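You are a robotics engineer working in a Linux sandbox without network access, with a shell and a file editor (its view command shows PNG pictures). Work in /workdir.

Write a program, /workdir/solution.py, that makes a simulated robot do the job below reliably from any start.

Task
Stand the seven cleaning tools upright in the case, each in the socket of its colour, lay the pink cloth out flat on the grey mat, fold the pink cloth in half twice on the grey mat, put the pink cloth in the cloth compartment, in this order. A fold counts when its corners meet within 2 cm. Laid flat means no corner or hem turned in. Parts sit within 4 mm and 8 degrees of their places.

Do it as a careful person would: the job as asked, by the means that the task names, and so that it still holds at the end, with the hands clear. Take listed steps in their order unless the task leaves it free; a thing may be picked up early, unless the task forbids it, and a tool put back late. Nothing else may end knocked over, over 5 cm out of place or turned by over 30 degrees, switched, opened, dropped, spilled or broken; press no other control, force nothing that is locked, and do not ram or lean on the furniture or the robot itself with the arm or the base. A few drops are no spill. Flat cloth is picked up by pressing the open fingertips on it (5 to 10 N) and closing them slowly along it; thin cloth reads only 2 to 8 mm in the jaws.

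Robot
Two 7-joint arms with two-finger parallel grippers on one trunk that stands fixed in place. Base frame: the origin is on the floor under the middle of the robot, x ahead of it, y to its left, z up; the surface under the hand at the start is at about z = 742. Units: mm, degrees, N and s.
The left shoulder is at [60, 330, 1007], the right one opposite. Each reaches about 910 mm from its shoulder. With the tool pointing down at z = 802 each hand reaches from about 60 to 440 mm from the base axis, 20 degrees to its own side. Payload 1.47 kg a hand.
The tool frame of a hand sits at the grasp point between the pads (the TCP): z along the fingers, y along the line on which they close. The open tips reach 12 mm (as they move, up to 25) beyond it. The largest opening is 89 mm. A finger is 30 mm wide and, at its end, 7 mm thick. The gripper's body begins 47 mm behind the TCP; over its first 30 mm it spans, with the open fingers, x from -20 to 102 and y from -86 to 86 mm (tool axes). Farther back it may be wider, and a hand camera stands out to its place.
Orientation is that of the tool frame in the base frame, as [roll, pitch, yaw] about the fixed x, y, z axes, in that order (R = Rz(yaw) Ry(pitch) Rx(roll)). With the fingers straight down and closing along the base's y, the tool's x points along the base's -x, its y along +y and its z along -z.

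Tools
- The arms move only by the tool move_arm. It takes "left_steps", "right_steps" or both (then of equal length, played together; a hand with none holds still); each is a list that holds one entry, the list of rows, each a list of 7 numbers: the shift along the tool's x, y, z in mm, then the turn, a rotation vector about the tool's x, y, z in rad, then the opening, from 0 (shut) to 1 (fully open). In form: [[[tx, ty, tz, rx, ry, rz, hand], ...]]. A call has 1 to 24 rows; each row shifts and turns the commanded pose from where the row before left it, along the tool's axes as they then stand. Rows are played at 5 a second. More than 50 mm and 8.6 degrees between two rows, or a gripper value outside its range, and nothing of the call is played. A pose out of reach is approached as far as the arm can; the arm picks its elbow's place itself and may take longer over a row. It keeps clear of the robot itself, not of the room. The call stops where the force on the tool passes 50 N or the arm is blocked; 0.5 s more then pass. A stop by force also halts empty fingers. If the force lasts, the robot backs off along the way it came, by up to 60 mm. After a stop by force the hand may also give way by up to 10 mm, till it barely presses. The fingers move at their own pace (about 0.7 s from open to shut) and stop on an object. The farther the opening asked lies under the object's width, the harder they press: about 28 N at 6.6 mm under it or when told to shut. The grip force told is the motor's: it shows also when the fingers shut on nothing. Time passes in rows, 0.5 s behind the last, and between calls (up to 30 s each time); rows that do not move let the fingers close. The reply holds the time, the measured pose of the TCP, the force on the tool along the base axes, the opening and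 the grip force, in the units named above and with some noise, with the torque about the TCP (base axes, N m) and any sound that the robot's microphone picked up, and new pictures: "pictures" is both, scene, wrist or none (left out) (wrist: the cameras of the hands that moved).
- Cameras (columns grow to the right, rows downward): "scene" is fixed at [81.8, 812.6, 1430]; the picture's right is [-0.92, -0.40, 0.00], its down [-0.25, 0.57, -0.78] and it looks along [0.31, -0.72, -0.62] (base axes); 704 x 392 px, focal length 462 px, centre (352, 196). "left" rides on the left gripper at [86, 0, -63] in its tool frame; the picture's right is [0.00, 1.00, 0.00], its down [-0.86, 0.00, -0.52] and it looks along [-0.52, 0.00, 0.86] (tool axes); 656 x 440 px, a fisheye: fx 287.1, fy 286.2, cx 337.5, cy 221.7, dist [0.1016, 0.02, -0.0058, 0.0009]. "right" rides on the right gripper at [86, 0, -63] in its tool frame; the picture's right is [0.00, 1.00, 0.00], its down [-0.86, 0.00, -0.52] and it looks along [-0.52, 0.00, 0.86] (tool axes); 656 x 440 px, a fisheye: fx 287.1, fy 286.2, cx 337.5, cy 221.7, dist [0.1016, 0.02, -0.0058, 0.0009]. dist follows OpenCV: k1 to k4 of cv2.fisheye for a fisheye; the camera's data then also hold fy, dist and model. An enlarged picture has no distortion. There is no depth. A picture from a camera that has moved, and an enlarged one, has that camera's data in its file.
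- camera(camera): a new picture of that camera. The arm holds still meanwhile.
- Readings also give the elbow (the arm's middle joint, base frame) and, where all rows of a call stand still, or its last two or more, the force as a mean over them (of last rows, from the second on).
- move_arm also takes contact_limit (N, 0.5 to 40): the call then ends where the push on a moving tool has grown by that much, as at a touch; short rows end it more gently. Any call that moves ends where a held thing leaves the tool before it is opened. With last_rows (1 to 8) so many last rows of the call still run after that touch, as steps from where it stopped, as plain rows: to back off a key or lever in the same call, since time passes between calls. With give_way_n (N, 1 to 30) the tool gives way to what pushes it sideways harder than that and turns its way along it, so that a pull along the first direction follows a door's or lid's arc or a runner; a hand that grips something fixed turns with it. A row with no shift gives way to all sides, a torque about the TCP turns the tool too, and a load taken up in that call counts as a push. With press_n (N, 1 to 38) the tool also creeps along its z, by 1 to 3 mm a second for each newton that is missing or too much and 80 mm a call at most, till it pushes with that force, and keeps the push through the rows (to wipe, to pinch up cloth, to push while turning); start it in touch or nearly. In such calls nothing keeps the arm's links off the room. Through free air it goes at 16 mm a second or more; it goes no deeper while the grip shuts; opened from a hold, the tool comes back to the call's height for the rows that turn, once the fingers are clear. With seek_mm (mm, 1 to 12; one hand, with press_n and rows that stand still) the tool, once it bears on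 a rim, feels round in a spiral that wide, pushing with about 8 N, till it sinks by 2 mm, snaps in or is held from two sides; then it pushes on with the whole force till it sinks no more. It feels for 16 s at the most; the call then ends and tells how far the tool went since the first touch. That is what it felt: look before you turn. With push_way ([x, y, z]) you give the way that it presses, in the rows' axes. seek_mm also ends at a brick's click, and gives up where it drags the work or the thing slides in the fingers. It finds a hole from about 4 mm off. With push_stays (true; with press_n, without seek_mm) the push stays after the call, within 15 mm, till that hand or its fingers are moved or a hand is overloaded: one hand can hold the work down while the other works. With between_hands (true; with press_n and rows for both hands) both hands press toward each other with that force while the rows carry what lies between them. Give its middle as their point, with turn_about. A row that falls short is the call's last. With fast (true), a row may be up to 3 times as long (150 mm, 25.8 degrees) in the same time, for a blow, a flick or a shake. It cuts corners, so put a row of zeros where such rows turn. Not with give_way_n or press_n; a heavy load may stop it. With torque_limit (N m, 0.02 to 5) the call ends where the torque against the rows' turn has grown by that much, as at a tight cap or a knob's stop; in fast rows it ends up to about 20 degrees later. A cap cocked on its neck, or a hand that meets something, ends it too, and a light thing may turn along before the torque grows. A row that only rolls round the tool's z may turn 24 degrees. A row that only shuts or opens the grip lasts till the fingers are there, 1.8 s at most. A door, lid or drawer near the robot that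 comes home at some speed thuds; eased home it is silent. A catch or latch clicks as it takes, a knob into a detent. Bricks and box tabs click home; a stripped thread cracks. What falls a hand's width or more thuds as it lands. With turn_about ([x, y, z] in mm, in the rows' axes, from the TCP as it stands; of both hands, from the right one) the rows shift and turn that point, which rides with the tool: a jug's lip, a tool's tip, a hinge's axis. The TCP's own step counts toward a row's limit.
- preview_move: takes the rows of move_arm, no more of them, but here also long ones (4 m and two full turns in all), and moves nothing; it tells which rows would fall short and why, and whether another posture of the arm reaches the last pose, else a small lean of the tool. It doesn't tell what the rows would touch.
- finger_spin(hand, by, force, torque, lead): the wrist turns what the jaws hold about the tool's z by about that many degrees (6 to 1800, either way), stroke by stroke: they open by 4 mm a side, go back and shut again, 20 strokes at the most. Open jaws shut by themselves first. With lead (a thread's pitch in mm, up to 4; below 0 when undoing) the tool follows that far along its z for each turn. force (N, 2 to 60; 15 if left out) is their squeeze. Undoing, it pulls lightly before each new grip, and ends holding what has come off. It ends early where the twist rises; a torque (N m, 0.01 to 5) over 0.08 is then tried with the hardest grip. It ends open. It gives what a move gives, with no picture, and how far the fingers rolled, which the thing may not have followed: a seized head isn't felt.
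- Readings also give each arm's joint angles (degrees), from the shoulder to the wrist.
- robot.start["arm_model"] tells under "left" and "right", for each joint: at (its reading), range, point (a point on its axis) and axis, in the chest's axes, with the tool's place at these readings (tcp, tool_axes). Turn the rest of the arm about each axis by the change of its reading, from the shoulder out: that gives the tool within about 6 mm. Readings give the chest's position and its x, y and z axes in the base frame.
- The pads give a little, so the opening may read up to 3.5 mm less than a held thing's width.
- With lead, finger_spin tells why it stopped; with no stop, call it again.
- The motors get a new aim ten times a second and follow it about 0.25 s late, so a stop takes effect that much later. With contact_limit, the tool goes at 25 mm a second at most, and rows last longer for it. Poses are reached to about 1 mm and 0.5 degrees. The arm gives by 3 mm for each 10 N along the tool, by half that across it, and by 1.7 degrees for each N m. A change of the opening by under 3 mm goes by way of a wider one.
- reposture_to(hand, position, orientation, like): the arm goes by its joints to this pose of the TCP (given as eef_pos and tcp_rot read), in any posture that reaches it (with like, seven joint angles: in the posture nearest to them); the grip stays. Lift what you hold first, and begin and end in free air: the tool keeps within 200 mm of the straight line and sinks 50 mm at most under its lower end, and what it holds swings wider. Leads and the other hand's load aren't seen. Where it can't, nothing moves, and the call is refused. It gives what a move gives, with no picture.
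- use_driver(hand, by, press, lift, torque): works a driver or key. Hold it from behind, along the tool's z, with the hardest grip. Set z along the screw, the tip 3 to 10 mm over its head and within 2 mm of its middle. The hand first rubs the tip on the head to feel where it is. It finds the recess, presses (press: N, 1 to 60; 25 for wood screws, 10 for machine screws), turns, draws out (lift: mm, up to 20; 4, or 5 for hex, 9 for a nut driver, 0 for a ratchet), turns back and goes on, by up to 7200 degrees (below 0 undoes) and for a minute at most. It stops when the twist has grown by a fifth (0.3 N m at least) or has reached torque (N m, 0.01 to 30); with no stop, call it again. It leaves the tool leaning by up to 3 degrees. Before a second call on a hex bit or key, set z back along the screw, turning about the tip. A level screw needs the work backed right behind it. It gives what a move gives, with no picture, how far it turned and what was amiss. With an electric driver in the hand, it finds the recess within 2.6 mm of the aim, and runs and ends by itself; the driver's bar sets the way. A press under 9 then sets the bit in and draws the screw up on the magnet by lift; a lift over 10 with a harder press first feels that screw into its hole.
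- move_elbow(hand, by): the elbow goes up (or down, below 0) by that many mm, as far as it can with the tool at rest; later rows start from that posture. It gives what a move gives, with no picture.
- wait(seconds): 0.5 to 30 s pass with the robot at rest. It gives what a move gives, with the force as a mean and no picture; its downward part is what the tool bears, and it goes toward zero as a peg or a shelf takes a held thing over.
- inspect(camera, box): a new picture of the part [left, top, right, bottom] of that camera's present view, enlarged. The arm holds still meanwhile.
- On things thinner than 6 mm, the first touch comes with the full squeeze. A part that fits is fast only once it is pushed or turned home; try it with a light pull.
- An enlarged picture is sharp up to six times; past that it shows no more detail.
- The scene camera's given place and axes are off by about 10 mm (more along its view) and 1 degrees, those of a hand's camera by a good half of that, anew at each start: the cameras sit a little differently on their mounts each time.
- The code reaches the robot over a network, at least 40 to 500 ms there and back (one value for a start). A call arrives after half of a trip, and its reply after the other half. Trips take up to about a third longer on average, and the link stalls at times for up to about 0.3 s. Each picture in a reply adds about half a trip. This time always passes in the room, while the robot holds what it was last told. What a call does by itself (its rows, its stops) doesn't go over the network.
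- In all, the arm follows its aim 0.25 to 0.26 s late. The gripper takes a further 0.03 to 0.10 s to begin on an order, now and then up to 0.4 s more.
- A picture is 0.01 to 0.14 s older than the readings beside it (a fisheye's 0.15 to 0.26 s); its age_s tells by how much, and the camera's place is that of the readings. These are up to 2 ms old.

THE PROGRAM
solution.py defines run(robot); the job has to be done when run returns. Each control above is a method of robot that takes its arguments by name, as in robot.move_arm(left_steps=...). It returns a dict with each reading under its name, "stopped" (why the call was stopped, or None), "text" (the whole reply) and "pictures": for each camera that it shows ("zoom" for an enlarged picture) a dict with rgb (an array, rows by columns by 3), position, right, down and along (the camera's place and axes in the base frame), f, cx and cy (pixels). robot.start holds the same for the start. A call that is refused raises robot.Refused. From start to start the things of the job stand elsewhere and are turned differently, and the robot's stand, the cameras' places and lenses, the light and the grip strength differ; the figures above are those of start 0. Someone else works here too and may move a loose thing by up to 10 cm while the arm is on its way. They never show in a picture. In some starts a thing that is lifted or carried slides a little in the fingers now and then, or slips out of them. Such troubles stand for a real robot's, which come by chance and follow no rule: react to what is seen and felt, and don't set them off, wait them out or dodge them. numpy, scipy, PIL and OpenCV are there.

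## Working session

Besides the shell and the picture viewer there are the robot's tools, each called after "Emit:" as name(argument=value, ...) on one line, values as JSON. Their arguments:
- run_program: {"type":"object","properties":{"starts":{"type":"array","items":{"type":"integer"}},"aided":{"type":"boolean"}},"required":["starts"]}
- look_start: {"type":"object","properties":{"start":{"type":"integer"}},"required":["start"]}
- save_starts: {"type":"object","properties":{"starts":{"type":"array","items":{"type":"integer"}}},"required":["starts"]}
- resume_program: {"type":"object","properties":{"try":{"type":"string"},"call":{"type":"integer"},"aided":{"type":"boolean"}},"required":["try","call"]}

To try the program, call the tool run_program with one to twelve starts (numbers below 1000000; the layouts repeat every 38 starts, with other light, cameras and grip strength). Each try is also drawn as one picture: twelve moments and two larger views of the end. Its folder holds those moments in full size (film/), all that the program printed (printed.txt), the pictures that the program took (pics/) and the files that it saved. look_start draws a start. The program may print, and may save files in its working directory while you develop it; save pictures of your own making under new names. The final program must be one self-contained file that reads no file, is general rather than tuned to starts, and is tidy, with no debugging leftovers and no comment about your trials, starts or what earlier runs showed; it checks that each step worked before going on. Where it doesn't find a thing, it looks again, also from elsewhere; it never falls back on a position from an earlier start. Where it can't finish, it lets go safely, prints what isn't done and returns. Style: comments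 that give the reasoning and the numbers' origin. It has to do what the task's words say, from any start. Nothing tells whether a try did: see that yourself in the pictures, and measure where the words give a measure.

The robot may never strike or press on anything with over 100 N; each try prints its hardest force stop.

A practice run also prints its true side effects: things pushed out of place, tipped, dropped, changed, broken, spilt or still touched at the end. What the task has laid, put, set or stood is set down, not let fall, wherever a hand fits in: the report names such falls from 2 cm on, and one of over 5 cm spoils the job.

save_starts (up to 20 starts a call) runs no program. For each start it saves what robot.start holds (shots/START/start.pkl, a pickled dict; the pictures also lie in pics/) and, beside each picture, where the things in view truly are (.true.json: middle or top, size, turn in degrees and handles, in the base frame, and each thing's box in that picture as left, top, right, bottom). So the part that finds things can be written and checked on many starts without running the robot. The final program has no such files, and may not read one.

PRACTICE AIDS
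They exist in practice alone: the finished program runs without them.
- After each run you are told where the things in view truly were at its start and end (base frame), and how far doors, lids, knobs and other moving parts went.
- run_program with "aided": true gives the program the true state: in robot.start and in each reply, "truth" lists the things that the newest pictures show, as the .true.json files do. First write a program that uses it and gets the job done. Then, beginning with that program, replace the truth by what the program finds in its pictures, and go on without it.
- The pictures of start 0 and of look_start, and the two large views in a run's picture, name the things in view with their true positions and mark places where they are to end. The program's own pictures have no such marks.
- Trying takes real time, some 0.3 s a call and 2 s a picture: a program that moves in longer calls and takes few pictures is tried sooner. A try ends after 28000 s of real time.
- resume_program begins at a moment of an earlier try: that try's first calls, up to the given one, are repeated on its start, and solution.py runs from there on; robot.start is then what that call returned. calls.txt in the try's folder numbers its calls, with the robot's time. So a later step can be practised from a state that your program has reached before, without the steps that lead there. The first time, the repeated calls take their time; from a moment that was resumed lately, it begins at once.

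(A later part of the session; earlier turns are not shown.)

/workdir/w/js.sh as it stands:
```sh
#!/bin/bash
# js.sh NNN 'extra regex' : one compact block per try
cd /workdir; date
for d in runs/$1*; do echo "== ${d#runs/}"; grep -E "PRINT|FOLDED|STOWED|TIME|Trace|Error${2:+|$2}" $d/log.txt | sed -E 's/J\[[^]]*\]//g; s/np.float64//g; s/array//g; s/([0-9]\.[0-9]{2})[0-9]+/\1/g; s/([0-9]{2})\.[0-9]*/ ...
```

Emit:
run_program(starts=[152,153,155,157,160,163,165,168,171,178,183,188], aided=true)

```text
start 152: the program ran to its end; ended at 1083 s after 601 calls; force stops 0; side effects: none; picture: runs/094_start152/film.png
truly, at the start (base frame, mm): black kit case middle [540.0, 179.0, 755.0], turned 2.0 degrees; blue screen spray middle [298.0, 127.0, 788.0], turned -58.0 degrees; red air duster middle [310.0, 373.0, 792.0], turned -61.0 degrees; purple dropper bottle middle [314.0, 265.0, 779.0], turned 150.0 degrees; yellow keyboard brush middle [262.0, 317.0, 783.0], turned -74.0 degrees; green gel pot middle [363.0, 462.0, 768.0], turned -102.0 degrees; orange swab tube middle [295.0, 69.0, 782.0], turned -18.0 degrees; teal lens pen middle [287.0, 18.0, 780.0], turned -5.0 degrees; pink cloth middle [400.0, -199.0, 762.0], its own corners [[334.0, -135.0, 757.0], [370.0, -204.0, 743.0], [356.0, -232.0, 774.0], [461.0, -152.0, 743.0]], 22% lying open; grey mat top [410.0, -155.0, 742.0], turned -90.0 degrees; cloth compartment top [595.0, 181.0, 746.0], turned 2.0 degrees
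truly, at the end (base frame, mm): black kit case middle [540.0, 179.0, 755.0], turned 2.0 degrees; blue screen spray middle [417.0, 238.0, 794.0], turned -22.0 degrees; red air duster middle [418.0, 176.0, 798.0], turned -24.0 degrees; purple dropper bottle middle [420.0, 114.0, 785.0], turned 84.0 degrees; yellow keyboard brush middle [469.0, 247.0, 789.0], turned -57.0 degrees; green gel pot middle [471.0, 201.0, 774.0], turned -144.0 degrees; orange swab tube middle [472.0, 150.0, 788.0], turned -42.0 degrees; teal lens pen middle [473.0, 109.0, 784.0], turned 34.0 degrees; pink cloth middle [587.0, 176.0, 758.0], its own corners [[655.0, 238.0, 754.0], [641.0, 230.0, 749.0], [661.0, 230.0, 751.0], [632.0, 208.0, 747.0]], 24% lying open; grey mat top [410.0, -155.0, 742.0], turned -90.0 degrees; cloth compartment top [595.0, 181.0, 746.0], turned 2.0 degrees; teal t-shirt middle [239.0, 836.0, 784.0], its own corners (two of the hem, then the upper outer ends) [[145.0, 828.0, 744.0], [249.0, 855.0, 742.0], [158.0, 708.0, 752.0], [170.0, 896.0, 741.0]], the middle of its top edge [349.0, 804.0, 744.0], 12% lying open

start 153: the program ran to its end; ended at 729 s after 435 calls; force stops 0; side effects: none; picture: runs/094_start153/film.png
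truly, at the start (base frame, mm): black kit case middle [655.0, 244.0, 755.0], turned -17.0 degrees; blue screen spray middle [418.0, 184.0, 788.0], turned -10.0 degrees; red air duster middle [422.0, 253.0, 792.0], turned 133.0 degrees; purple dropper bottle middle [390.0, 127.0, 779.0], turned -93.0 degrees; yellow keyboard brush middle [484.0, 425.0, 783.0], turned -102.0 degrees; green gel pot middle [545.0, 433.0, 768.0], turned 121.0 degrees; orange swab tube middle [403.0, 461.0, 782.0], turned -68.0 degrees; teal lens pen middle [372.0, 388.0, 778.0], turned 64.0 degrees; pink cloth middle [525.0, -115.0, 762.0], its own corners [[452.0, -50.0, 761.0], [508.0, -105.0, 743.0], [482.0, -160.0, 745.0], [592.0, -44.0, 743.0]], 28% lying open; grey mat top [560.0, -105.0, 742.0], turned -90.0 degrees; cloth compartment top [707.0, 228.0, 746.0], turned -17.0 degrees
truly, at the end (base frame, mm): black kit case middle [655.0, 244.0, 755.0], turned -17.0 degrees; blue screen spray middle [557.0, 338.0, 794.0], turned 34.0 degrees; red air duster middle [539.0, 281.0, 798.0], turned 64.0 degrees; purple dropper bottle middle [520.0, 222.0, 785.0], turned -32.0 degrees; yellow keyboard brush middle [609.0, 331.0, 789.0], turned -44.0 degrees; green gel pot middle [597.0, 286.0, 774.0], turned 104.0 degrees; orange swab tube middle [582.0, 238.0, 788.0], turned -29.0 degrees; teal lens pen middle [569.0, 198.0, 784.0], turned 40.0 degrees; pink cloth middle [713.0, 230.0, 755.0], its own corners [[756.0, 159.0, 753.0], [753.0, 156.0, 747.0], [752.0, 148.0, 753.0], [753.0, 156.0, 753.0]], 22% lying open; grey mat top [560.0, -105.0, 742.0], turned -90.0 degrees; cloth compartment top [707.0, 228.0, 746.0], turned -17.0 degrees
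truly, parts that move: light switch rocker turns from -7 (shut) to 7 (open) degrees: 7 at the start, 7 to 7 on the way, 7 at the end

start 155: the program ran to its end; ended at 708 s after 413 calls; force stops 0; side effects: none; picture: runs/094_start155/film.png
truly, at the start (base frame, mm): black kit case middle [672.0, 315.0, 755.0], turned 13.0 degrees; blue screen spray middle [553.0, 66.0, 788.0], turned 11.0 degrees; red air duster middle [450.0, 151.0, 792.0], turned -50.0 degrees; purple dropper bottle middle [428.0, -56.0, 781.0], turned -80.0 degrees; yellow keyboard brush middle [443.0, 336.0, 783.0], turned -77.0 degrees; green gel pot middle [453.0, 438.0, 768.0], turned 4.0 degrees; orange swab tube middle [562.0, 144.0, 782.0], turned -163.0 degrees; teal lens pen middle [466.0, 382.0, 778.0], turned -94.0 degrees; pink cloth middle [561.0, -197.0, 761.0], its own corners [[505.0, -134.0, 760.0], [548.0, -186.0, 743.0], [507.0, -233.0, 763.0], [634.0, -123.0, 743.0]], 28% lying open; grey mat top [560.0, -155.0, 742.0], turned -90.0 degrees; cloth compartment top [726.0, 327.0, 746.0], turned 13.0 degrees
truly, at the end (base frame, mm): black kit case middle [672.0, 315.0, 755.0], turned 13.0 degrees; blue screen spray middle [540.0, 349.0, 794.0], turned 41.0 degrees; red air duster middle [554.0, 289.0, 798.0], turned -80.0 degrees; purple dropper bottle middle [567.0, 228.0, 785.0], turned -58.0 degrees; yellow keyboard brush middle [591.0, 367.0, 789.0], turned -171.0 degrees; green gel pot middle [601.0, 322.0, 774.0], turned -55.0 degrees; orange swab tube middle [611.0, 274.0, 788.0], turned 155.0 degrees; teal lens pen middle [621.0, 233.0, 784.0], turned -111.0 degrees; pink cloth middle [731.0, 332.0, 751.0], its own corners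 [[767.0, 410.0, 759.0], [768.0, 418.0, 747.0], [770.0, 417.0, 748.0], [763.0, 416.0, 754.0]], 24% lying open; grey mat top [560.0, -155.0, 742.0], turned -90.0 degrees; cloth compartment top [726.0, 327.0, 746.0], turned 13.0 degrees; teal t-shirt middle [388.0, 836.0, 784.0], its own corners (two of the hem, then the upper outer ends) [[295.0, 828.0, 744.0], [399.0, 855.0, 742.0], [308.0, 708.0, 752.0], [320.0, 896.0, 741.0]], the middle of its top edge [499.0, 804.0, 744.0], 12% lying open
truly, parts that move: light switch rocker turns from -7 (shut) to 7 (open) degrees: 7 at the start, 7 to 7 on the way, 7 at the end

start 157: the program ran to its end; ended at 720 s after 435 calls; force stops 0; side effects: none; picture: runs/094_start157/film.png
truly, at the start (base frame, mm): black kit case middle [719.0, 250.0, 755.0], turned 79.0 degrees; blue screen spray middle [391.0, -15.0, 790.0], turned 78.0 degrees; red air duster middle [469.0, 352.0, 792.0], turned 9.0 degrees; purple dropper bottle middle [466.0, 104.0, 779.0], turned 108.0 degrees; yellow keyboard brush middle [528.0, 201.0, 783.0], turned -69.0 degrees; green gel pot middle [456.0, 187.0, 768.0], turned -11.0 degrees; orange swab tube middle [517.0, 92.0, 782.0], turned -8.0 degrees; teal lens pen middle [386.0, 180.0, 778.0], turned 68.0 degrees; pink cloth middle [586.0, -175.0, 761.0], its own corners [[544.0, -101.0, 759.0], [581.0, -163.0, 743.0], [524.0, -189.0, 769.0], [678.0, -117.0, 743.0]], 27% lying open; grey mat top [560.0, -155.0, 742.0], turned -90.0 degrees; cloth compartment top [729.0, 304.0, 746.0], turned 79.0 degrees
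truly, at the end (base frame, mm): black kit case middle [719.0, 250.0, 755.0], turned 79.0 degrees; blue screen spray middle [635.0, 142.0, 794.0], turned 72.0 degrees; red air duster middle [697.0, 128.0, 798.0], turned 17.0 degrees; purple dropper bottle middle [759.0, 118.0, 785.0], turned 122.0 degrees; yellow keyboard brush middle [639.0, 194.0, 789.0], turned -67.0 degrees; green gel pot middle [684.0, 187.0, 774.0], turned -4.0 degrees; orange swab tube middle [732.0, 176.0, 788.0], turned 7.0 degrees; teal lens pen middle [774.0, 170.0, 784.0], turned 59.0 degrees; pink cloth middle [720.0, 300.0, 755.0], its own corners [[781.0, 238.0, 755.0], [788.0, 240.0, 747.0], [782.0, 239.0, 748.0], [781.0, 236.0, 750.0]], 23% lying open; grey mat top [560.0, -155.0, 742.0], turned -90.0 degrees; cloth compartment top [729.0, 304.0, 746.0], turned 79.0 degrees; teal t-shirt middle [388.0, 836.0, 784.0], its own corners (two of the hem, then the upper outer ends) [[295.0, 828.0, 744.0], [399.0, 855.0, 742.0], [308.0, 708.0, 752.0], [320.0, 896.0, 741.0]], the middle of its top edge [499.0, 804.0, 744.0], 12% lying open
truly, parts that move: light switch rocker turns from -7 (shut) to 7 (open) degrees: 7 at the start, 7 to 7 on the way, 7 at the end

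start 160: the program ran to its end; ended at 735 s after 432 calls; force stops 0; side effects: none; picture: runs/094_start160/film.png
truly, at the start (base frame, mm): black kit case middle [660.0, 287.0, 755.0], turned -88.0 degrees; blue screen spray middle [466.0, 73.0, 790.0], turned 89.0 degrees; red air duster middle [488.0, 285.0, 792.0], turned -172.0 degrees; purple dropper bottle middle [386.0, 194.0, 779.0], turned -157.0 degrees; yellow keyboard brush middle [446.0, 364.0, 783.0], turned -114.0 degrees; green gel pot middle [430.0, 480.0, 768.0], turned 146.0 degrees; orange swab tube middle [402.0, 26.0, 784.0], turned 153.0 degrees; teal lens pen middle [465.0, 411.0, 778.0], turned 138.0 degrees; pink cloth middle [552.0, -128.0, 761.0], its own corners [[457.0, -85.0, 760.0], [519.0, -133.0, 743.0], [520.0, -191.0, 755.0], [593.0, -32.0, 743.0]], 28% lying open; grey mat top [560.0, -105.0, 742.0], turned -90.0 degrees; cloth compartment top [662.0, 232.0, 746.0], turned -88.0 degrees
truly, at the end (base frame, mm): black kit case middle [660.0, 287.0, 755.0], turned -88.0 degrees; blue screen spray middle [719.0, 410.0, 794.0], turned 79.0 degrees; red air duster middle [658.0, 408.0, 798.0], turned -144.0 degrees; purple dropper bottle middle [596.0, 406.0, 785.0], turned -126.0 degrees; yellow keyboard brush middle [728.0, 359.0, 789.0], turned -158.0 degrees; green gel pot middle [682.0, 356.0, 774.0], turned 147.0 degrees; orange swab tube middle [631.0, 356.0, 788.0], turned -162.0 degrees; teal lens pen middle [590.0, 355.0, 784.0], turned 164.0 degrees; pink cloth middle [665.0, 230.0, 751.0], its own corners [[715.0, 305.0, 753.0], [723.0, 303.0, 747.0], [722.0, 301.0, 756.0], [721.0, 297.0, 757.0]], 24% lying open; grey mat top [560.0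, -105.0, 742.0], turned -90.0 degrees; cloth compartment top [662.0, 232.0, 746.0], turned -88.0 degrees

start 163: the program ran to its end; ended at 763 s after 430 calls; force stops 0; side effects: none; picture: runs/094_start163/film.png
truly, at the start (base frame, mm): black kit case middle [751.0, 428.0, 755.0], turned -96.0 degrees; blue screen spray middle [471.0, 376.0, 788.0], turned 94.0 degrees; red air duster middle [535.0, 472.0, 792.0], turned 56.0 degrees; purple dropper bottle middle [509.0, 177.0, 781.0], turned 13.0 degrees; yellow keyboard brush middle [451.0, 460.0, 783.0], turned -55.0 degrees; green gel pot middle [463.0, 653.0, 768.0], turned 159.0 degrees; orange swab tube middle [476.0, 262.0, 782.0], turned -103.0 degrees; teal lens pen middle [528.0, 329.0, 778.0], turned 57.0 degrees; pink cloth middle [613.0, 66.0, 763.0], its own corners [[540.0, 122.0, 769.0], [594.0, 78.0, 743.0], [584.0, 11.0, 776.0], [631.0, 164.0, 743.0]], 28% lying open; grey mat top [610.0, 45.0, 742.0], turned -90.0 degrees; cloth compartment top [746.0, 373.0, 746.0], turned -96.0 degrees
truly, at the end (base frame, mm): black kit case middle [751.0, 428.0, 755.0], turned -96.0 degrees; blue screen spray middle [826.0, 543.0, 794.0], turned 110.0 degrees; red air duster middle [762.0, 549.0, 798.0], turned 63.0 degrees; purple dropper bottle middle [702.0, 556.0, 785.0], turned 52.0 degrees; yellow keyboard brush middle [827.0, 489.0, 789.0], turned -55.0 degrees; green gel pot middle [782.0, 495.0, 774.0], turned 133.0 degrees; orange swab tube middle [731.0, 499.0, 788.0], turned -87.0 degrees; teal lens pen middle [689.0, 505.0, 784.0], turned 86.0 degrees; pink cloth middle [728.0, 373.0, 755.0], its own corners [[797.0, 305.0, 760.0], [824.0, 401.0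, 747.0], [796.0, 308.0, 747.0], [796.0, 305.0, 748.0]], 27% lying open; grey mat top [610.0, 45.0, 742.0], turned -90.0 degrees; cloth compartment top [746.0, 373.0, 746.0], turned -96.0 degrees
truly, parts that move: light switch rocker turns from -7 (shut) to 7 (open) degrees: 7 at the start, 7 to 7 on the way, 7 at the end

start 165: the program ran to its end; ended at 984 s after 581 calls; force stops 2, the hardest at 69 N; side effects: none; picture: runs/094_start165/film.png
truly, at the start (base frame, mm): black kit case middle [453.0, 232.0, 755.0], turned 76.0 degrees; blue screen spray middle [208.0, 323.0, 788.0], turned -143.0 degrees; red air duster middle [268.0, 383.0, 792.0], turned 92.0 degrees; purple dropper bottle middle [267.0, -41.0, 781.0], turned 11.0 degrees; yellow keyboard brush middle [278.0, 230.0, 783.0], turned -114.0 degrees; green gel pot middle [246.0, 460.0, 768.0], turned -11.0 degrees; orange swab tube middle [226.0, 146.0, 782.0], turned 165.0 degrees; teal lens pen middle [368.0, 444.0, 778.0], turned -131.0 degrees; pink cloth middle [458.0, -181.0, 762.0], its own corners [[370.0, -141.0, 752.0], [430.0, -186.0, 743.0], [493.0, -313.0, 749.0], [516.0, -101.0, 743.0]], 32% lying open; grey mat top [410.0, -155.0, 742.0], turned -90.0 degrees; cloth compartment top [466.0, 285.0, 746.0], turned 76.0 degrees
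truly, at the end (base frame, mm): black kit case middle [450.0, 229.0, 755.0], turned 76.0 degrees; blue screen spray middle [359.0, 126.0, 794.0], turned -164.0 degrees; red air duster middle [419.0, 112.0, 798.0], turned 34.0 degrees; purple dropper bottle middle [481.0, 96.0, 785.0], turned 43.0 degrees; yellow keyboard brush middle [366.0, 181.0, 789.0], turned 166.0 degrees; green gel pot middle [411.0, 169.0, 774.0], turned 63.0 degrees; orange swab tube middle [459.0, 155.0, 788.0], turned 94.0 degrees; teal lens pen middle [500.0, 145.0, 784.0], turned 146.0 degrees; pink cloth middle [458.0, 283.0, 759.0], its own corners [[522.0, 220.0, 747.0], [509.0, 211.0, 747.0], [514.0, 213.0, 750.0], [547.0, 269.0, 748.0]], 23% lying open; grey mat top [410.0, -155.0, 742.0], turned -90.0 degrees; cloth compartment top [464.0, 282.0, 746.0], turned 76.0 degrees; teal t-shirt middle [238.0, 836.0, 784.0], its own corners (two of the hem, then the upper outer ends) [[145.0, 828.0, 744.0], [249.0, 855.0, 742.0], [158.0, 708.0, 752.0], [170.0, 896.0, 741.0]], the middle of its top edge [349.0, 804.0, 744.0], 12% lying open

start 168: the program ran to its end; ended at 931 s after 456 calls; force stops 0; side effects: none; picture: runs/094_start168/film.png
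truly, at the start (base frame, mm): black kit case middle [709.0, 109.0, 755.0], turned 101.0 degrees; blue screen spray middle [519.0, -80.0, 790.0], turned -90.0 degrees; red air duster middle [511.0, 335.0, 792.0], turned -143.0 degrees; purple dropper bottle middle [547.0, 26.0, 779.0], turned -122.0 degrees; yellow keyboard brush middle [517.0, 82.0, 783.0], turned -77.0 degrees; green gel pot middle [645.0, 350.0, 768.0], turned -175.0 degrees; orange swab tube middle [558.0, 207.0, 782.0], turned 16.0 degrees; teal lens pen middle [494.0, 1.0, 778.0], turned 67.0 degrees; pink cloth middle [659.0, -293.0, 764.0], its own corners [[574.0, -268.0, 754.0], [629.0, -322.0, 743.0], [652.0, -365.0, 750.0], [685.0, -213.0, 743.0]], 23% lying open; grey mat top [660.0, -255.0, 742.0], turned -90.0 degrees; cloth compartment top [699.0, 163.0, 746.0], turned 101.0 degrees
truly, at the end (base frame, mm): black kit case middle [709.0, 109.0, 755.0], turned 101.0 degrees; blue screen spray middle [670.0, -22.0, 794.0], turned -50.0 degrees; red air duster middle [731.0, -10.0, 798.0], turned -150.0 degrees; purple dropper bottle middle [793.0, 1.0, 785.0], turned -170.0 degrees; yellow keyboard brush middle [654.0, 29.0, 789.0], turned -41.0 degrees; green gel pot middle [698.0, 36.0, 774.0], turned -93.0 degrees; orange swab tube middle [747.0, 45.0, 788.0], turned 28.0 degrees; teal lens pen middle [790.0, 53.0, 784.0], turned 83.0 degrees; pink cloth middle [631.0, -269.0, 756.0], its own corners [[639.0, -239.0, 760.0], [553.0, -381.0, 743.0], [688.0, -285.0, 743.0], [788.0, -207.0, 749.0]], 41% lying open; grey mat top [660.0, -255.0, 742.0], turned -90.0 degrees; cloth compartment top [699.0, 163.0, 746.0], turned 101.0 degrees; teal t-shirt middle [488.0, 736.0,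 784.0], its own corners (two of the hem, then the upper outer ends) [[395.0, 728.0, 744.0], [499.0, 755.0, 742.0], [408.0, 608.0, 752.0], [420.0, 796.0, 741.0]], the middle of its top edge [599.0, 704.0, 744.0], 12% lying open

start 171: the program ran to its end; ended at 1160 s after 547 calls; force stops 0; side effects: none; picture: runs/094_start171/film.png
truly, at the start (base frame, mm): black kit case middle [659.0, 352.0, 755.0], turned 119.0 degrees; blue screen spray middle [372.0, 205.0, 788.0], turned -168.0 degrees; red air duster middle [423.0, 339.0, 792.0], turned 12.0 degrees; purple dropper bottle middle [349.0, 79.0, 781.0], turned -91.0 degrees; yellow keyboard brush middle [339.0, 393.0, 783.0], turned -73.0 degrees; green gel pot middle [418.0, 459.0, 768.0], turned -41.0 degrees; orange swab tube middle [345.0, 496.0, 782.0], turned 91.0 degrees; teal lens pen middle [425.0, 163.0, 750.0], turned 179.0 degrees; pink cloth middle [496.0, -84.0, 762.0], its own corners [[428.0, -37.0, 759.0], [480.0, -79.0, 743.0], [452.0, -138.0, 744.0], [548.0, 4.0, 743.0]], 26% lying open; grey mat top [510.0, -55.0, 742.0], turned -90.0 degrees; cloth compartment top [633.0, 401.0, 746.0], turned 119.0 degrees; light switch rocker middle [836.0, -230.0, 1143.0], turned to 7.0 degrees (shut -7.0, open 7.0)
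truly, at the end (base frame, mm): black kit case middle [659.0, 352.0, 755.0], turned 119.0 degrees; blue screen spray middle [665.0, 215.0, 794.0], turned -157.0 degrees; red air duster middle [719.0, 245.0, 798.0], turned 59.0 degrees; purple dropper bottle middle [773.0, 276.0, 785.0], turned -137.0 degrees; yellow keyboard brush middle [633.0, 258.0, 789.0], turned -57.0 degrees; green gel pot middle [673.0, 280.0, 774.0], turned -65.0 degrees; orange swab tube middle [716.0, 304.0, 788.0], turned 78.0 degrees; teal lens pen middle [754.0, 324.0, 784.0], turned -159.0 degrees; pink cloth middle [632.0, 402.0, 752.0], its own corners [[680.0, 474.0, 759.0], [659.0, 481.0, 756.0], [655.0, 479.0, 758.0], [659.0, 494.0, 747.0]], 24% lying open; grey mat top [510.0, -55.0, 742.0], turned -90.0 degrees; cloth compartment top [633.0, 401.0, 746.0], turned 119.0 degrees
truly, parts that move: light switch rocker turns from -7 (shut) to 7 (open) degrees: 7 at the start, 7 to 7 on the way, 7 at the end

start 178: the program ran to its end; ended at 840 s after 458 calls; force stops 0; side effects: none; picture: runs/094_start178/film.png
truly, at the start (base frame, mm): black kit case middle [681.0, 327.0, 755.0], turned 34.0 degrees; blue screen spray middle [421.0, 104.0, 790.0], turned -161.0 degrees; red air duster middle [424.0, 461.0, 792.0], turned 70.0 degrees; purple dropper bottle middle [424.0, 234.0, 779.0], turned 175.0 degrees; yellow keyboard brush middle [429.0, 397.0, 783.0], turned -54.0 degrees; green gel pot middle [437.0, 528.0, 768.0], turned -170.0 degrees; orange swab tube middle [432.0, 331.0, 782.0], turned -174.0 degrees; teal lens pen middle [476.0, 382.0, 778.0], turned 126.0 degrees; pink cloth middle [545.0, -46.0, 763.0], its own corners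 [[512.0, 41.0, 748.0], [536.0, -28.0, 743.0], [490.0, -81.0, 752.0], [586.0, 16.0, 743.0]], 25% lying open; grey mat top [560.0, -55.0, 742.0], turned -90.0 degrees; cloth compartment top [726.0, 358.0, 746.0], turned 34.0 degrees
truly, at the end (base frame, mm): black kit case middle [680.0, 327.0, 755.0], turned 34.0 degrees; blue screen spray middle [545.0, 310.0, 794.0], turned -124.0 degrees; red air duster middle [580.0, 258.0, 798.0], turned 25.0 degrees; purple dropper bottle middle [615.0, 208.0, 785.0], turned 178.0 degrees; yellow keyboard brush middle [585.0, 345.0, 789.0], turned -63.0 degrees; green gel pot middle [611.0, 307.0, 774.0], turned 145.0 degrees; orange swab tube middle [638.0, 267.0, 788.0], turned 145.0 degrees; teal lens pen middle [663.0, 232.0, 784.0], turned 109.0 degrees; pink cloth middle [734.0, 354.0, 759.0], its own corners [[644.0, 385.0, 753.0], [746.0, 441.0, 748.0], [733.0, 448.0, 754.0], [726.0, 448.0, 753.0]], 24% lying open; grey mat top [560.0, -55.0, 742.0], turned -90.0 degrees; cloth compartment top [726.0, 358.0, 746.0], turned 34.0 degrees
truly, parts that move: light switch rocker turns from -7 (shut) to 7 (open) degrees: 7 at the start, 7 to 7 on the way, 7 at the end

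start 183: the program ran to its end; ended at 1017 s after 526 calls; force stops 0; side effects: none; picture: runs/094_start183/film.png
truly, at the start (base frame, mm): black kit case middle [666.0, 407.0, 755.0], turned 91.0 degrees; blue screen spray middle [481.0, 113.0, 788.0], turned 160.0 degrees; red air duster middle [623.0, 116.0, 792.0], turned 34.0 degrees; purple dropper bottle middle [457.0, 191.0, 779.0], turned 56.0 degrees; yellow keyboard brush middle [541.0, 300.0, 783.0], turned -102.0 degrees; green gel pot middle [444.0, 426.0, 768.0], turned -32.0 degrees; orange swab tube middle [593.0, 55.0, 782.0], turned 61.0 degrees; teal lens pen middle [551.0, 197.0, 778.0], turned -162.0 degrees; pink cloth middle [607.0, -154.0, 761.0], its own corners [[545.0, -87.0, 754.0], [594.0, -149.0, 745.0], [569.0, -200.0, 751.0], [653.0, -80.0, 743.0]], 26% lying open; cloth compartment top [665.0, 462.0, 746.0], turned 91.0 degrees
truly, at the end (base frame, mm): black kit case middle [666.0, 407.0, 755.0], turned 91.0 degrees; blue screen spray middle [607.0, 283.0, 794.0], turned 149.0 degrees; red air duster middle [668.0, 285.0, 798.0], turned 79.0 degrees; purple dropper bottle middle [731.0, 285.0, 785.0], turned 71.0 degrees; yellow keyboard brush middle [599.0, 337.0, 789.0], turned -97.0 degrees; green gel pot middle [644.0, 338.0, 774.0], turned -45.0 degrees; orange swab tube middle [692.0, 337.0, 788.0], turned 124.0 degrees; teal lens pen middle [737.0, 339.0, 784.0], turned -111.0 degrees; pink cloth middle [562.0, -127.0, 755.0], its own corners [[709.0, -92.0, 743.0], [619.0, -274.0, 743.0], [522.0, -129.0, 743.0], [517.0, -61.0, 749.0]], 50% lying open; grey mat top [610.0, -155.0, 742.0], turned -90.0 degrees; cloth compartment top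 [665.0, 462.0, 746.0], turned 91.0 degrees; light switch rocker middle [936.0, -330.0, 1143.0], turned to 7.0 degrees (shut -7.0, open 7.0); teal t-shirt middle [438.0, 836.0, 784.0], its own corners (two of the hem, then the upper outer ends) [[345.0, 828.0, 744.0], [449.0, 855.0, 742.0], [358.0, 708.0, 752.0], [370.0, 896.0, 741.0]], the middle of its top edge [549.0, 804.0, 744.0], 12% lying open
truly, parts that move: light switch rocker turns from -7 (shut) to 7 (open) degrees: 7 at the start, 7 to 7 on the way, 7 at the end

start 188: the program ran to its end; ended at 953 s after 577 calls; force stops 0; side effects: none; picture: runs/094_start188/film.png
truly, at the start (base frame, mm): black kit case middle [648.0, 271.0, 755.0], turned -99.0 degrees; blue screen spray middle [566.0, 38.0, 790.0], turned 18.0 degrees; red air duster middle [611.0, 476.0, 792.0], turned 30.0 degrees; purple dropper bottle middle [456.0, -54.0, 755.0], turned 121.0 degrees; yellow keyboard brush middle [463.0, 378.0, 783.0], turned -122.0 degrees; green gel pot middle [504.0, 498.0, 768.0], turned 95.0 degrees; orange swab tube middle [443.0, 312.0, 782.0], turned 113.0 degrees; teal lens pen middle [453.0, 230.0, 778.0], turned -149.0 degrees; pink cloth middle [547.0, -131.0, 761.0], its own corners [[485.0, -69.0, 743.0], [532.0, -159.0, 743.0], [560.0, -160.0, 762.0], [540.0, -50.0, 743.0]], 27% lying open; grey mat top [610.0, -105.0, 742.0], turned -90.0 degrees; cloth compartment top [639.0, 217.0, 746.0], turned -99.0 degrees
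truly, at the end (base frame, mm): black kit case middle [648.0, 271.0, 755.0], turned -99.0 degrees; blue screen spray middle [729.0, 382.0, 794.0], turned 95.0 degrees; red air duster middle [667.0, 391.0, 798.0], turned 28.0 degrees; purple dropper bottle middle [606.0, 402.0, 785.0], turned 23.0 degrees; yellow keyboard brush middle [728.0, 328.0, 789.0], turned -142.0 degrees; green gel pot middle [683.0, 336.0, 774.0], turned 74.0 degrees; orange swab tube middle [634.0, 343.0, 788.0], turned 117.0 degrees; teal lens pen middle [591.0, 350.0, 784.0], turned -104.0 degrees; pink cloth middle [630.0, 212.0, 755.0], its own corners [[703.0, 269.0, 749.0], [664.0, 290.0, 747.0], [716.0, 252.0, 747.0], [707.0, 265.0, 747.0]], 27% lying open; grey mat top [610.0, -105.0, 742.0], turned -90.0 degrees; cloth compartment top [639.0, 217.0, 746.0], turned -99.0 degrees
truly, parts that move: light switch rocker turns from -7 (shut) to 7 (open) degrees: 7 at the start, 7 to 7 on the way, 7 at the end
```

```bash
cd /workdir; python3 w/fe.py 094 | cut -c1-200; python3 w/se2.py 094; W=110 w/js.sh 094 '\] (ear|anchor|stowed|HOOKFAIL)' | sed -E 's/(FOLDED max [0-9]+).*/\1/' | awk '/^==/{printf "\n%s ",$0; next}{printf "%s ",$0}'
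```

```text
094_152 [12,12] g3.3 g3.1 o24 o19 F1:21 [-2,10,2][-3,18,12] s[126,135,278,280] m14 F2:22 [[1,13,1],[-1,0,9],[7,15,15]] s[136,137,143,145] m7
094_153 [12,12] g3.2 g2.9 o8 o16 F1:20 [4,1,1][8,1,19] s[125,126,276,276] m5 F2:9 [[4,1,1],[4,6,2],[6,7,2]] s[124,129,142,143] m3
094_155 [12,12] g3.1 g3.0 o3 o5 F1:6 [1,-1,2][3,4,4] s[127,128,274,275] m9 F2:6 [[1,0,2],[4,0,5],[2,-3,5]] s[124,130,138,140] m2
094_157 [12,12] g3.2 g3.9 o5 o7 F1:6 [2,-1,2][2,2,6] s[126,126,273,279] m6 F2:7 [[2,0,2],[-1,-4,4],[-2,-4,6]] s[128,129,138,141] m4
094_160 [12,12] g3.2 g3.6 o8 o11 F1:15 [3,0,4][8,1,13] s[125,126,276,277] m5 F2:8 [[2,0,4],[4,0,5],[7,0,5]] s[126,128,139,141] m2
094_163 [11,12] g3.5 g2.8 o7 o13 F1:13 [1,1,1][1,-5,13] s[124,126,269,277] m7 F2:21 [[2,4,0],[1,-2,6],[-1,-8,18]] s[128,130,138,144] m5
094_165 [12,12] g3.1 g3.2 o10 o11 F1:11 [1,0,1][-2,1,11] s[126,128,276,281] m4 s[126,128,276,281] m4 F2:10 [[-2,-2,1],[-2,1,1],[1,1,10]] s[128,128,142,142] m3
094_168 [11,11] g3.4 g2.2 o43 o44 F1:43 [-3,8,10][39,7,17] s[125,162,258,283] m7
094_171 [12,12] g3.1 g3.1 o8 o8 F1:8 [-6,-4,4][1,-2,2] s[125,132,276,277] m5 F2:11 [[-8,-2,3],[-5,-5,4],[-5,-8,6]] s[129,133,139,140] m3
094_178 [11,11] g3.9 g3.2 o7 o8 F1:7 [2,0,7][-4,3,2] s[125,128,271,280] m7 F2:13 [[2,0,8],[-4,-7,10],[-1,-8,11]] s[128,132,139,142] m4
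094_183 [12,12] g8.9 g3.4 o21 o19 F1:19 [17,9,3][3,-10,3] s[125,145,273,277] m7 F2:21 [[19,8,4],[18,7,5],[16,-5,8]] s[135,141,143,143] m7
094_188 [12,12] g3.3 g2.7 o8 o11 F1:8 [0,2,1][5,3,6] s[124,136,274,274] m6 F2:7 [[0,2,1],[0,-2,5],[-3,2,6]] s[128,128,142,143] m10
094_152 3.0 2.9 P 22 (  1, -8, 1) ( -8,  1, 2) (  0, -9,10) ( -6,  7,16) |H233 [-226. -213. -228.] |S 38 (-38, -4, 7) (-22, -9, 2) (-36,  6, 4)
094_153 2.9 3.9 P  9 ( -8, -6, 1) ( -6, -2, 2) (-10,  1, 3) (-10,  3, 3) |H 17 [-14. -17. -12.] |S 11 ( -7,  5, 6) (  1, -4, 6) (  0,  0, 6)
094_155 3.0 6.8 P  6 (-15, -2, 1) (-14, -1, 3) (-12,  1, 6) (-11, -2, 6) |H 25 [ -6. -25. -13.] |S 14 (  0,  2, 1) (  7,  3,12) (  4, -3, 7)
094_157 3.0 4.6 P  7 (-12,  5, 1) (-11,  6, 3) (-10,  1, 5) (-10,  1, 7) |H 26 [ -5. -14. -24.] |S 10 (  3,  6, 1) (  1,  8, 3) (  2,  7, 8)
094_160 3.0 4.9 P  8 (-13,  0, 1) (-12,  2, 5) (-11,  3, 6) ( -9,  6, 6) |H 18 [-18. -17. -13.] |S 11 (  2,  1, 9) (  4, -7, 6) (  6,  3,10)
094_163 3.0 5.3 P 21 ( -8, -2, 1) (-10,  2, 1) ( -6, -2, 7) ( -3, -7,19) |H255 [-224. -228. -249.] |S100 (-54, 81, 0) (-56, 83, 1) (-57, 82,13)
094_165 3.0 5.0 P 10 (-12,  2, 1) (-12, -1, 2) (-14,  1, 2) (-12,  3,11) |H 17 [ -4.  -6. -17.] |S 69 (-30, 46,-1) (-31, 62,-1) (-32, 57, 2)
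094_171 3.0 3.6 P 11 (-11,  9, 1) (-15,  1, 4) (-10,  2, 5) ( -8,  0, 7) |H 24 [-20. -19. -23.] |S 31 ( 13, 26,12) ( 12,  4, 9) ( 16,  0,11)
094_178 3.0 8.6 P 13 (-12,  6, 1) (-11,  7, 9) (-10, -2,11) ( -7,  0,12) |H238 [-215. -220. -227.] |S116 (-73, 91,-5) (-78, 77, 1) (-76, 70, 0)
094_183 3.0 2.4 P 21 (-10, -6, 6) ( -2, 13,10) ( -2, 12,11) (  5,  2,14) |H251 [ -3. 244. 245.] |S160 ( -4,  4,-1) ( 96, 47,-5) (151, 45, 3)
094_188 3.0 3.5 P  7 (-11,  1, 1) (-12,  3, 2) ( -9,  0, 6) (-14,  1, 7) |H230 [-213. -215. -229.] |S 64 (-20, 61, 0) (-20, 46, 0) (-19, 40, 2)
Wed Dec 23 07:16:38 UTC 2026 
== 094_start152 [235] anchor R 1 [438 -266] [353] Setback: the L arm fell short [518] FOLDED max 21 [534] FOLDED max 22 [584] stowed? [130 132 144 114] [1.7 1.4 7.3 6.6] -9.88 [584] STOWED True ([10,16,20,23,36,38],[12,7,9,5]) [[60,56],[46,48],[66,47],[36,26]] [601] The kit is packed. 
== 094_start153 [230] anchor R 1 [546 -53] [349] FOLDED max 20 [367] FOLDED max 9 [418] stowed? [115 133 124 119] [2.5 0.2 4.1 2.9] -15 [418] STOWED True ([4,6,7,8,10,11],[11,5,11,11]) [[67,-52],[65,-56],[66,-64],[65,-56]] [435] The kit is packed. 
== 094_start155 [230] anchor R 1 [590 -132] [331] FOLDED max 6 [347] FOLDED max 6 [396] stowed? [131 120 127 118] [2.1 4.7 1.5 1.6] -10 [396] STOWED True ([2,8,8,9,13,14],[17,5,6,12]) [[57,70],[60,78],[62,76],[55,77]] [413] The kit is packed. 
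== 094_start157 [232] anchor R 1 [632 -121] [350] FOLDED max 6 [367] FOLDED max 7 [418] stowed? [120 129 123 132] [4.2 2.6 1.9 2.8] -7.9 [418] STOWED True ([3,5,6,7,8,10],[13,5,6,8]) [[-55,-64],[-52,-70],[-54,-65],[-57,-64]] [435] The kit is packed. 
== 094_start160 [231] anchor R 1 [557 -60] [348] FOLDED max 15 [365] FOLDED max 8 [415] stowed? [130 119 131 120] [2.9 2.7 3.5 1.2] -16 [415] STOWED True ([4,8,9,10,10,11],[11,5,14,15]) [[-72,56],[-70,64],[-68,63],[-64,62]] [432] The kit is packed. 
== 094_start163 [232] anchor R 1 [604 129] [331] FOLDED max 13 [347] FOLDED max 21 [398] stowed? [105 162 157 137] [2.4 1.3 29 7.4] 5.08 [407] stowed? [108 160 151 135] [0.9 2 26 9.1] 4.2 [410] stowed? [108 161 150 135] [0.7 2.2 25 8.9] 4.17 [413] stowed? [108 160 151 135] [0.8 1.9 26 9.1] 3.83 [413] STOWED True ([3,12,13,97,100,100],[18,5,5,6]) [[62,57],[-36,75],[60,56],[63,56]] [430] The kit is packed. 
== 094_start165 [242] anchor R -1 [475 -273] [315] ear 9.76 [270 -317] 2 [341] Setback: stopped in row 3 (R hand): the force on the tool passed its limit at 50 N (the readings are fro [421] ear 9.25 [291 -305] 1 [439] ear 10 [291 -302] 0 [481] FOLDED max 11 [493] Setback: stopped in row 15 (R hand): the force on the tool passed its limit at 69 N (the readings are fr [512] FOLDED max 10 [564] stowed? [152 148 113 121] [23 15 2.9 6.4] 0.8 [564] STOWED True ([6,11,15,55,65,69],[5,5,8,6]) [[-45,-71],[-57,-61],[-53,-65],[9,-83]] [581] The kit is packed. 
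== 094_start168 [61] Setback: the green gel pot is no longer where it was [260] anchor R 1 [671 -222] [389] FOLDED max 43 [409] anchor R 1 [633 -189] [443] Setback: the second hand found no place on the cloth [456] TIME 
== 094_start171 [275] anchor R 1 [507 -16] [346] anchor R 1 [563 -30] [463] FOLDED max 8 [481] FOLDED max 11 [530] stowed? [138 119 131 118] [2.9 11 4.1 1.2] -17 [530] STOWED True ([4,15,19,22,25,31],[17,14,16,5]) [[42,-75],[59,-60],[59,-56],[70,-66]] [547] The kit is packed. 
== 094_start178 [232] anchor R -1 [615 -18] [335] FOLDED max 7 [353] FOLDED max 13 [404] stowed? [132 192 157 77] [21 3.9 47 9.1] 17 [414] stowed? [159 111 103 154] [21 21 14 13] 4.24 [424] stowed? [163 110 105 154] [20 22 13 14] 7.3 [433] stowed? [161 111 105 154] [20 22 13 14] 6.28 [439] STOWED True ([7,15,21,103,109,116],[11,6,12,11]) [[-51,67],[64,54],[58,67],[52,71]] [458] The kit is packed. 
== 094_start183 [236] anchor R 1 [612 -98] [425] FOLDED max 19 [441] FOLDED max 21 [492] stowed? [165 141 64 154] [9.9 9.3 5.8 9.6] 22 [495] stowed? [164 67 136 156] [10 4.8 8.9 8.3] 22 [498] stowed? [164 79 130 158] [8 8.3 7.9 14] 22 [501] stowed? [164 64 139 156] [11 4 8 7.7] 22 [501] STOWED False ([6,56,106,108],[5,13,9,10]) [[-26,53],[15,90],[-67,-48],[-61,-48]] [526] TIME 
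== 094_start188 [97] Setback: stopped in row 16 (L hand): the held thing L the tool; the commanded pose is now the measured on [129] Setback: the teal lens pen has been moved [160] Setback: the teal lens pen has been moved [376] anchor R 1 [548 -95] [495] FOLDED max 8 [511] FOLDED max 7 [560] stowed? [138 139 153 117] [10 3.5 14 2] 0.22 [560] STOWED True ([6,15,21,44,49,64],[7,5,5,5]) [[-62,55],[-77,13],[-47,70],[-59,59]] [577] The kit is packed. 
```

```bash
cd /workdir; F=""; for s in 152 163 178 188 165 171 153 155 157 160; do n=$(grep -hE "\] pinched" runs/094_start$s/log.txt | tail -1 | sed -E 's/\[([0-9]+).*/\1/'); F="$F runs/094_start$s/t0$n.png"; done; python3 w/mont.py 5 400 $F; grep -A32 "\] stow " runs/094_start188/log.txt | cut -c1-220
```

```text
[519 848s] stow [1] [647.9 270.6] -45.9 -143.92 -45.0 1 [np.float64(3.0)] [np.float64(0.0), np.float64(0.0), np.float64(0.0), np.float64(0.0), np.float64(0.0), np.float64(0.0)]
[520 851s]   . e_arm 1  1r L [ 607.2  360.4 1059.8] F[ 1.   0.  -0.2] g88.3/0 J[  2  -4  -5 114   0  46   0]  
[521 854s]   . e_arm 13  2r L [456.2 -48.5 836.4] F[0.3 0.  0.1] g67.7/0 J[ 27  27  18 104 -10  54   5]  
[524 857s]   . e_arm 4  1r L [470.2 -63.2 817.9] F[ 0.7  0.6 -0.3] g0.0/23 J[ 29  32  18 100 -12  53   6]  
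[525 858s]   . e_arm 3  1r L [471.3 -62.5 783.8] F[0.1 0.1 0.9] g0.0/23 J[ 29  35  17 101 -13  49   6]  
[526 859s]   . e_arm 2  1r L [470.6 -61.3 772.4] F[-0.6 -0.5  0.2] g0.0/23 J[ 29  36  17 101 -13  48   6]  
[527 862s]   . e_arm 8 {'press_n': 5.0} 7r L [470.8 -61.4 770.8] F[-1.4  1.2  5.3] M[ 3 -6 -2] rot[-2.9  0.3] g0.0/22 J[ 29  37  16 101 -13  47   6]  
[528 864s]   . e_arm 8  3r L [470.6 -61.9 819.7] F[ 0.4 -0.7 -0.7] g68.3/0 J[ 29  32  18 100 -12  54   6]  
[529 864s] PATTED max 7 [[-166, 64, 8], [-163, 63, 1], [-163, 65, 2], [-163, 61, 6]] top 29.0
[530 865s]   . e_arm 4  1r L [448.4 -39.1 777. ] F[-0.2 -1.6  0.4] g68.3/0 J[ 28  31  17 109 -13  45   6]  
[531 866s]   . e_arm 2  1r L [447.7 -38.9 766.3] F[ 0.5  0.1 -0.7] g68.3/0 J[ 28  32  17 110 -13  43   6]  
[532 869s]   . e_arm 8 {'press_n': 3.0} 1r L [447.7 -39.  761.7] F[-0.8  1.2  2.8] M[-10   4   6] rot[-2.9  0. ] g68.3/0 J[ 28  32  16 110 -13  43   6]  
[533 870s]   . e_arm 3 {'press_n': 3.0} 1r L [456.3 -47.5 761.7] F[-2.2  2.9  3.8] M[-3 -2  2] rot[-3.  0.] g68.3/0 J[ 29  34  16 106 -13  44   7]  
[534 871s]   . e_arm 4 {'press_n': 8.0} 1r L [456.5 -48.1 761.6] F[-3.1  2.4  7. ] M[-7  1  8] rot[-2.9  0. ] g68.6/2 J[ 29  34  16 106 -13  44   7]  
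[535 879s]   . e_arm 12 {'press_n': 8.0} 18r L [457.4 -50.5 767.6] F[-0.3 -1.1  6.5] M[-2 12  4] rot[-2.9  0.1] g3.5/26 J[ 29  34  16 106 -13  45   6]  
[536 881s]   . e_arm 4  4r L [456.8 -47.6 794.5] F[ 0.5 -0.5  0. ] g3.5/26 J[ 28  31  17 106 -12  48   6]  
[536 881s] pinched l 3.5 corner [-4.4 -1.2 -7.3]
[537 884s]   . e_arm 14  9r L [ 518.4 -114.4 1056.2] F[ 0.   0.2 -1.2] g3.5/26 J[ 36  35  16  55 -12  89   4]  
[541 886s] hang max 16 [[83, -2, 313], [72, -25, 84], [88, -1, 297], [90, -2, 299]] top 319.0
[542 891s]   . e_arm 21  13r L [ 566.7  163.  1048.6] F[-0.3  0.2  0.6] g3.3/24 J[ 20  -2  13 118 -55  58 -82]  
[543 896s]   . e_arm 24  15r L [693.1 256.2 782.5] F[-0.1 -0.1  0.4] g3.3/25 J[  -8   42   20   92  -30   44 -117]  
[544 897s]   . e_arm 1  2r L [700.6 261.1 778. ] F[-0.1 -0.6  0. ] g3.3/24 J[  -9   46   21   87  -27   47 -120]  
[545 899s]   . e_arm 4  3r L [701.4 261.5 788.3] F[-0.8 -0.1 -0.1] g19.9/0 J[  -9   44   22   87  -27   48 -120]  
[546 900s]   . e_arm 4  2r L [699.6 261.4 867.5] F[-0.3  0.  -0.7] g19.9/0 J[ -11   38   24   85  -23   57 -123]  
[547 902s]   . e_arm 4  1r L [687.9 251.7 822.6] F[-0.1 -0.3 -0.9] g0.0/23 J[ -11   42   25   86  -22   55 -124]  
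[548 903s]   . e_arm 3  2r L [687.5 250.5 786.4] F[ 0.2 -0.7 -0.1] g0.0/23 J[ -10   45   23   87  -24   51 -122]  
[549 904s]   . e_arm 1  2r L [687.7 251.6 777.6] F[-0.6 -0.7 -0.3] g0.0/22 J[ -10   46   23   87  -24   50 -122]  
[550 906s]   . e_arm 8 {'press_n': 5.0} 5r L [688.7 251.5 774.7] F[ 0.3 -0.5  3.9] M[-4  9  3] rot[-2.9 -0.1] g0.0/22 J[ -10   46   23   87  -24   50 -122]  
[551 908s]   . e_arm 8  3r L [686.8 251.9 823.4] F[-0.6  0.6 -0.2] g67.9/0 J[ -11   41   25   87  -22   55 -123]  
[552 909s]   . e_arm 3  1r L [686.2 251.  949.1] F[0.5 0.5 0. ] g67.9/0 J[ -12   34   28   77  -18   71 -127]  
[553 915s]   . e_arm 21  3r L [ 360.8  498.2 1031.7] F[-0.3  0.7 -0.7] g88.7/0 J[-40 -27   9 132   4  75  -8]  
[554 918s]   . e_arm 9  1r R [ 548.9 -134.2 1081.1] F[-0.2 -0.6  0. ] g88.9/0 J[ 32  -1 -10 104   0  65   0]  
[557 923s]   . e_arm 9  2r R [ 360.6 -496.8 1031.2] F[-0.1  0.2  0.4] g88.9/0 J[  9 -31 -30 131 -16  77  11]  Traceback (most recent call last):
  File "/workdir/w/mont.py", line 24, in <module>
    mont([f for s in sys.argv[3:] for f in expand(s)],'w/a.png',int(sys.argv[1]),int(sys.argv[2]))
    ~~~~^^^^^^^^^^^^^^^^^^^^^^^^^^^^^^^^^^^^^^^^^^^^^^^^^^^^^^^^^^^^^^^^^^^^^^^^^^^^^^^^^^^^^^^^^^
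  File "/workdir/w/mont.py", line 5, in mont
    ims=[Image.open(f).convert('RGB') for f in files]
         ~~~~~~~~~~^^^
    fp = builtins.open(filename, "rb")
FileNotFoundError: [Errno 2] No such file or directory: 'runs/094_start152/t0560.png'
```

View /workdir/w/a.png

```text
The path /workdir/w/a.png does not exist. Please provide a valid path.
```

```bash
cd /workdir && F=""; for t in h s; do for s in 152 163 188 165 153 160; do F="$F $(ls runs/094_start$s/${t}0*.png | tail -1)"; done; done; python3 w/mont.py 6 330 $F
```

```text
(no output)
```

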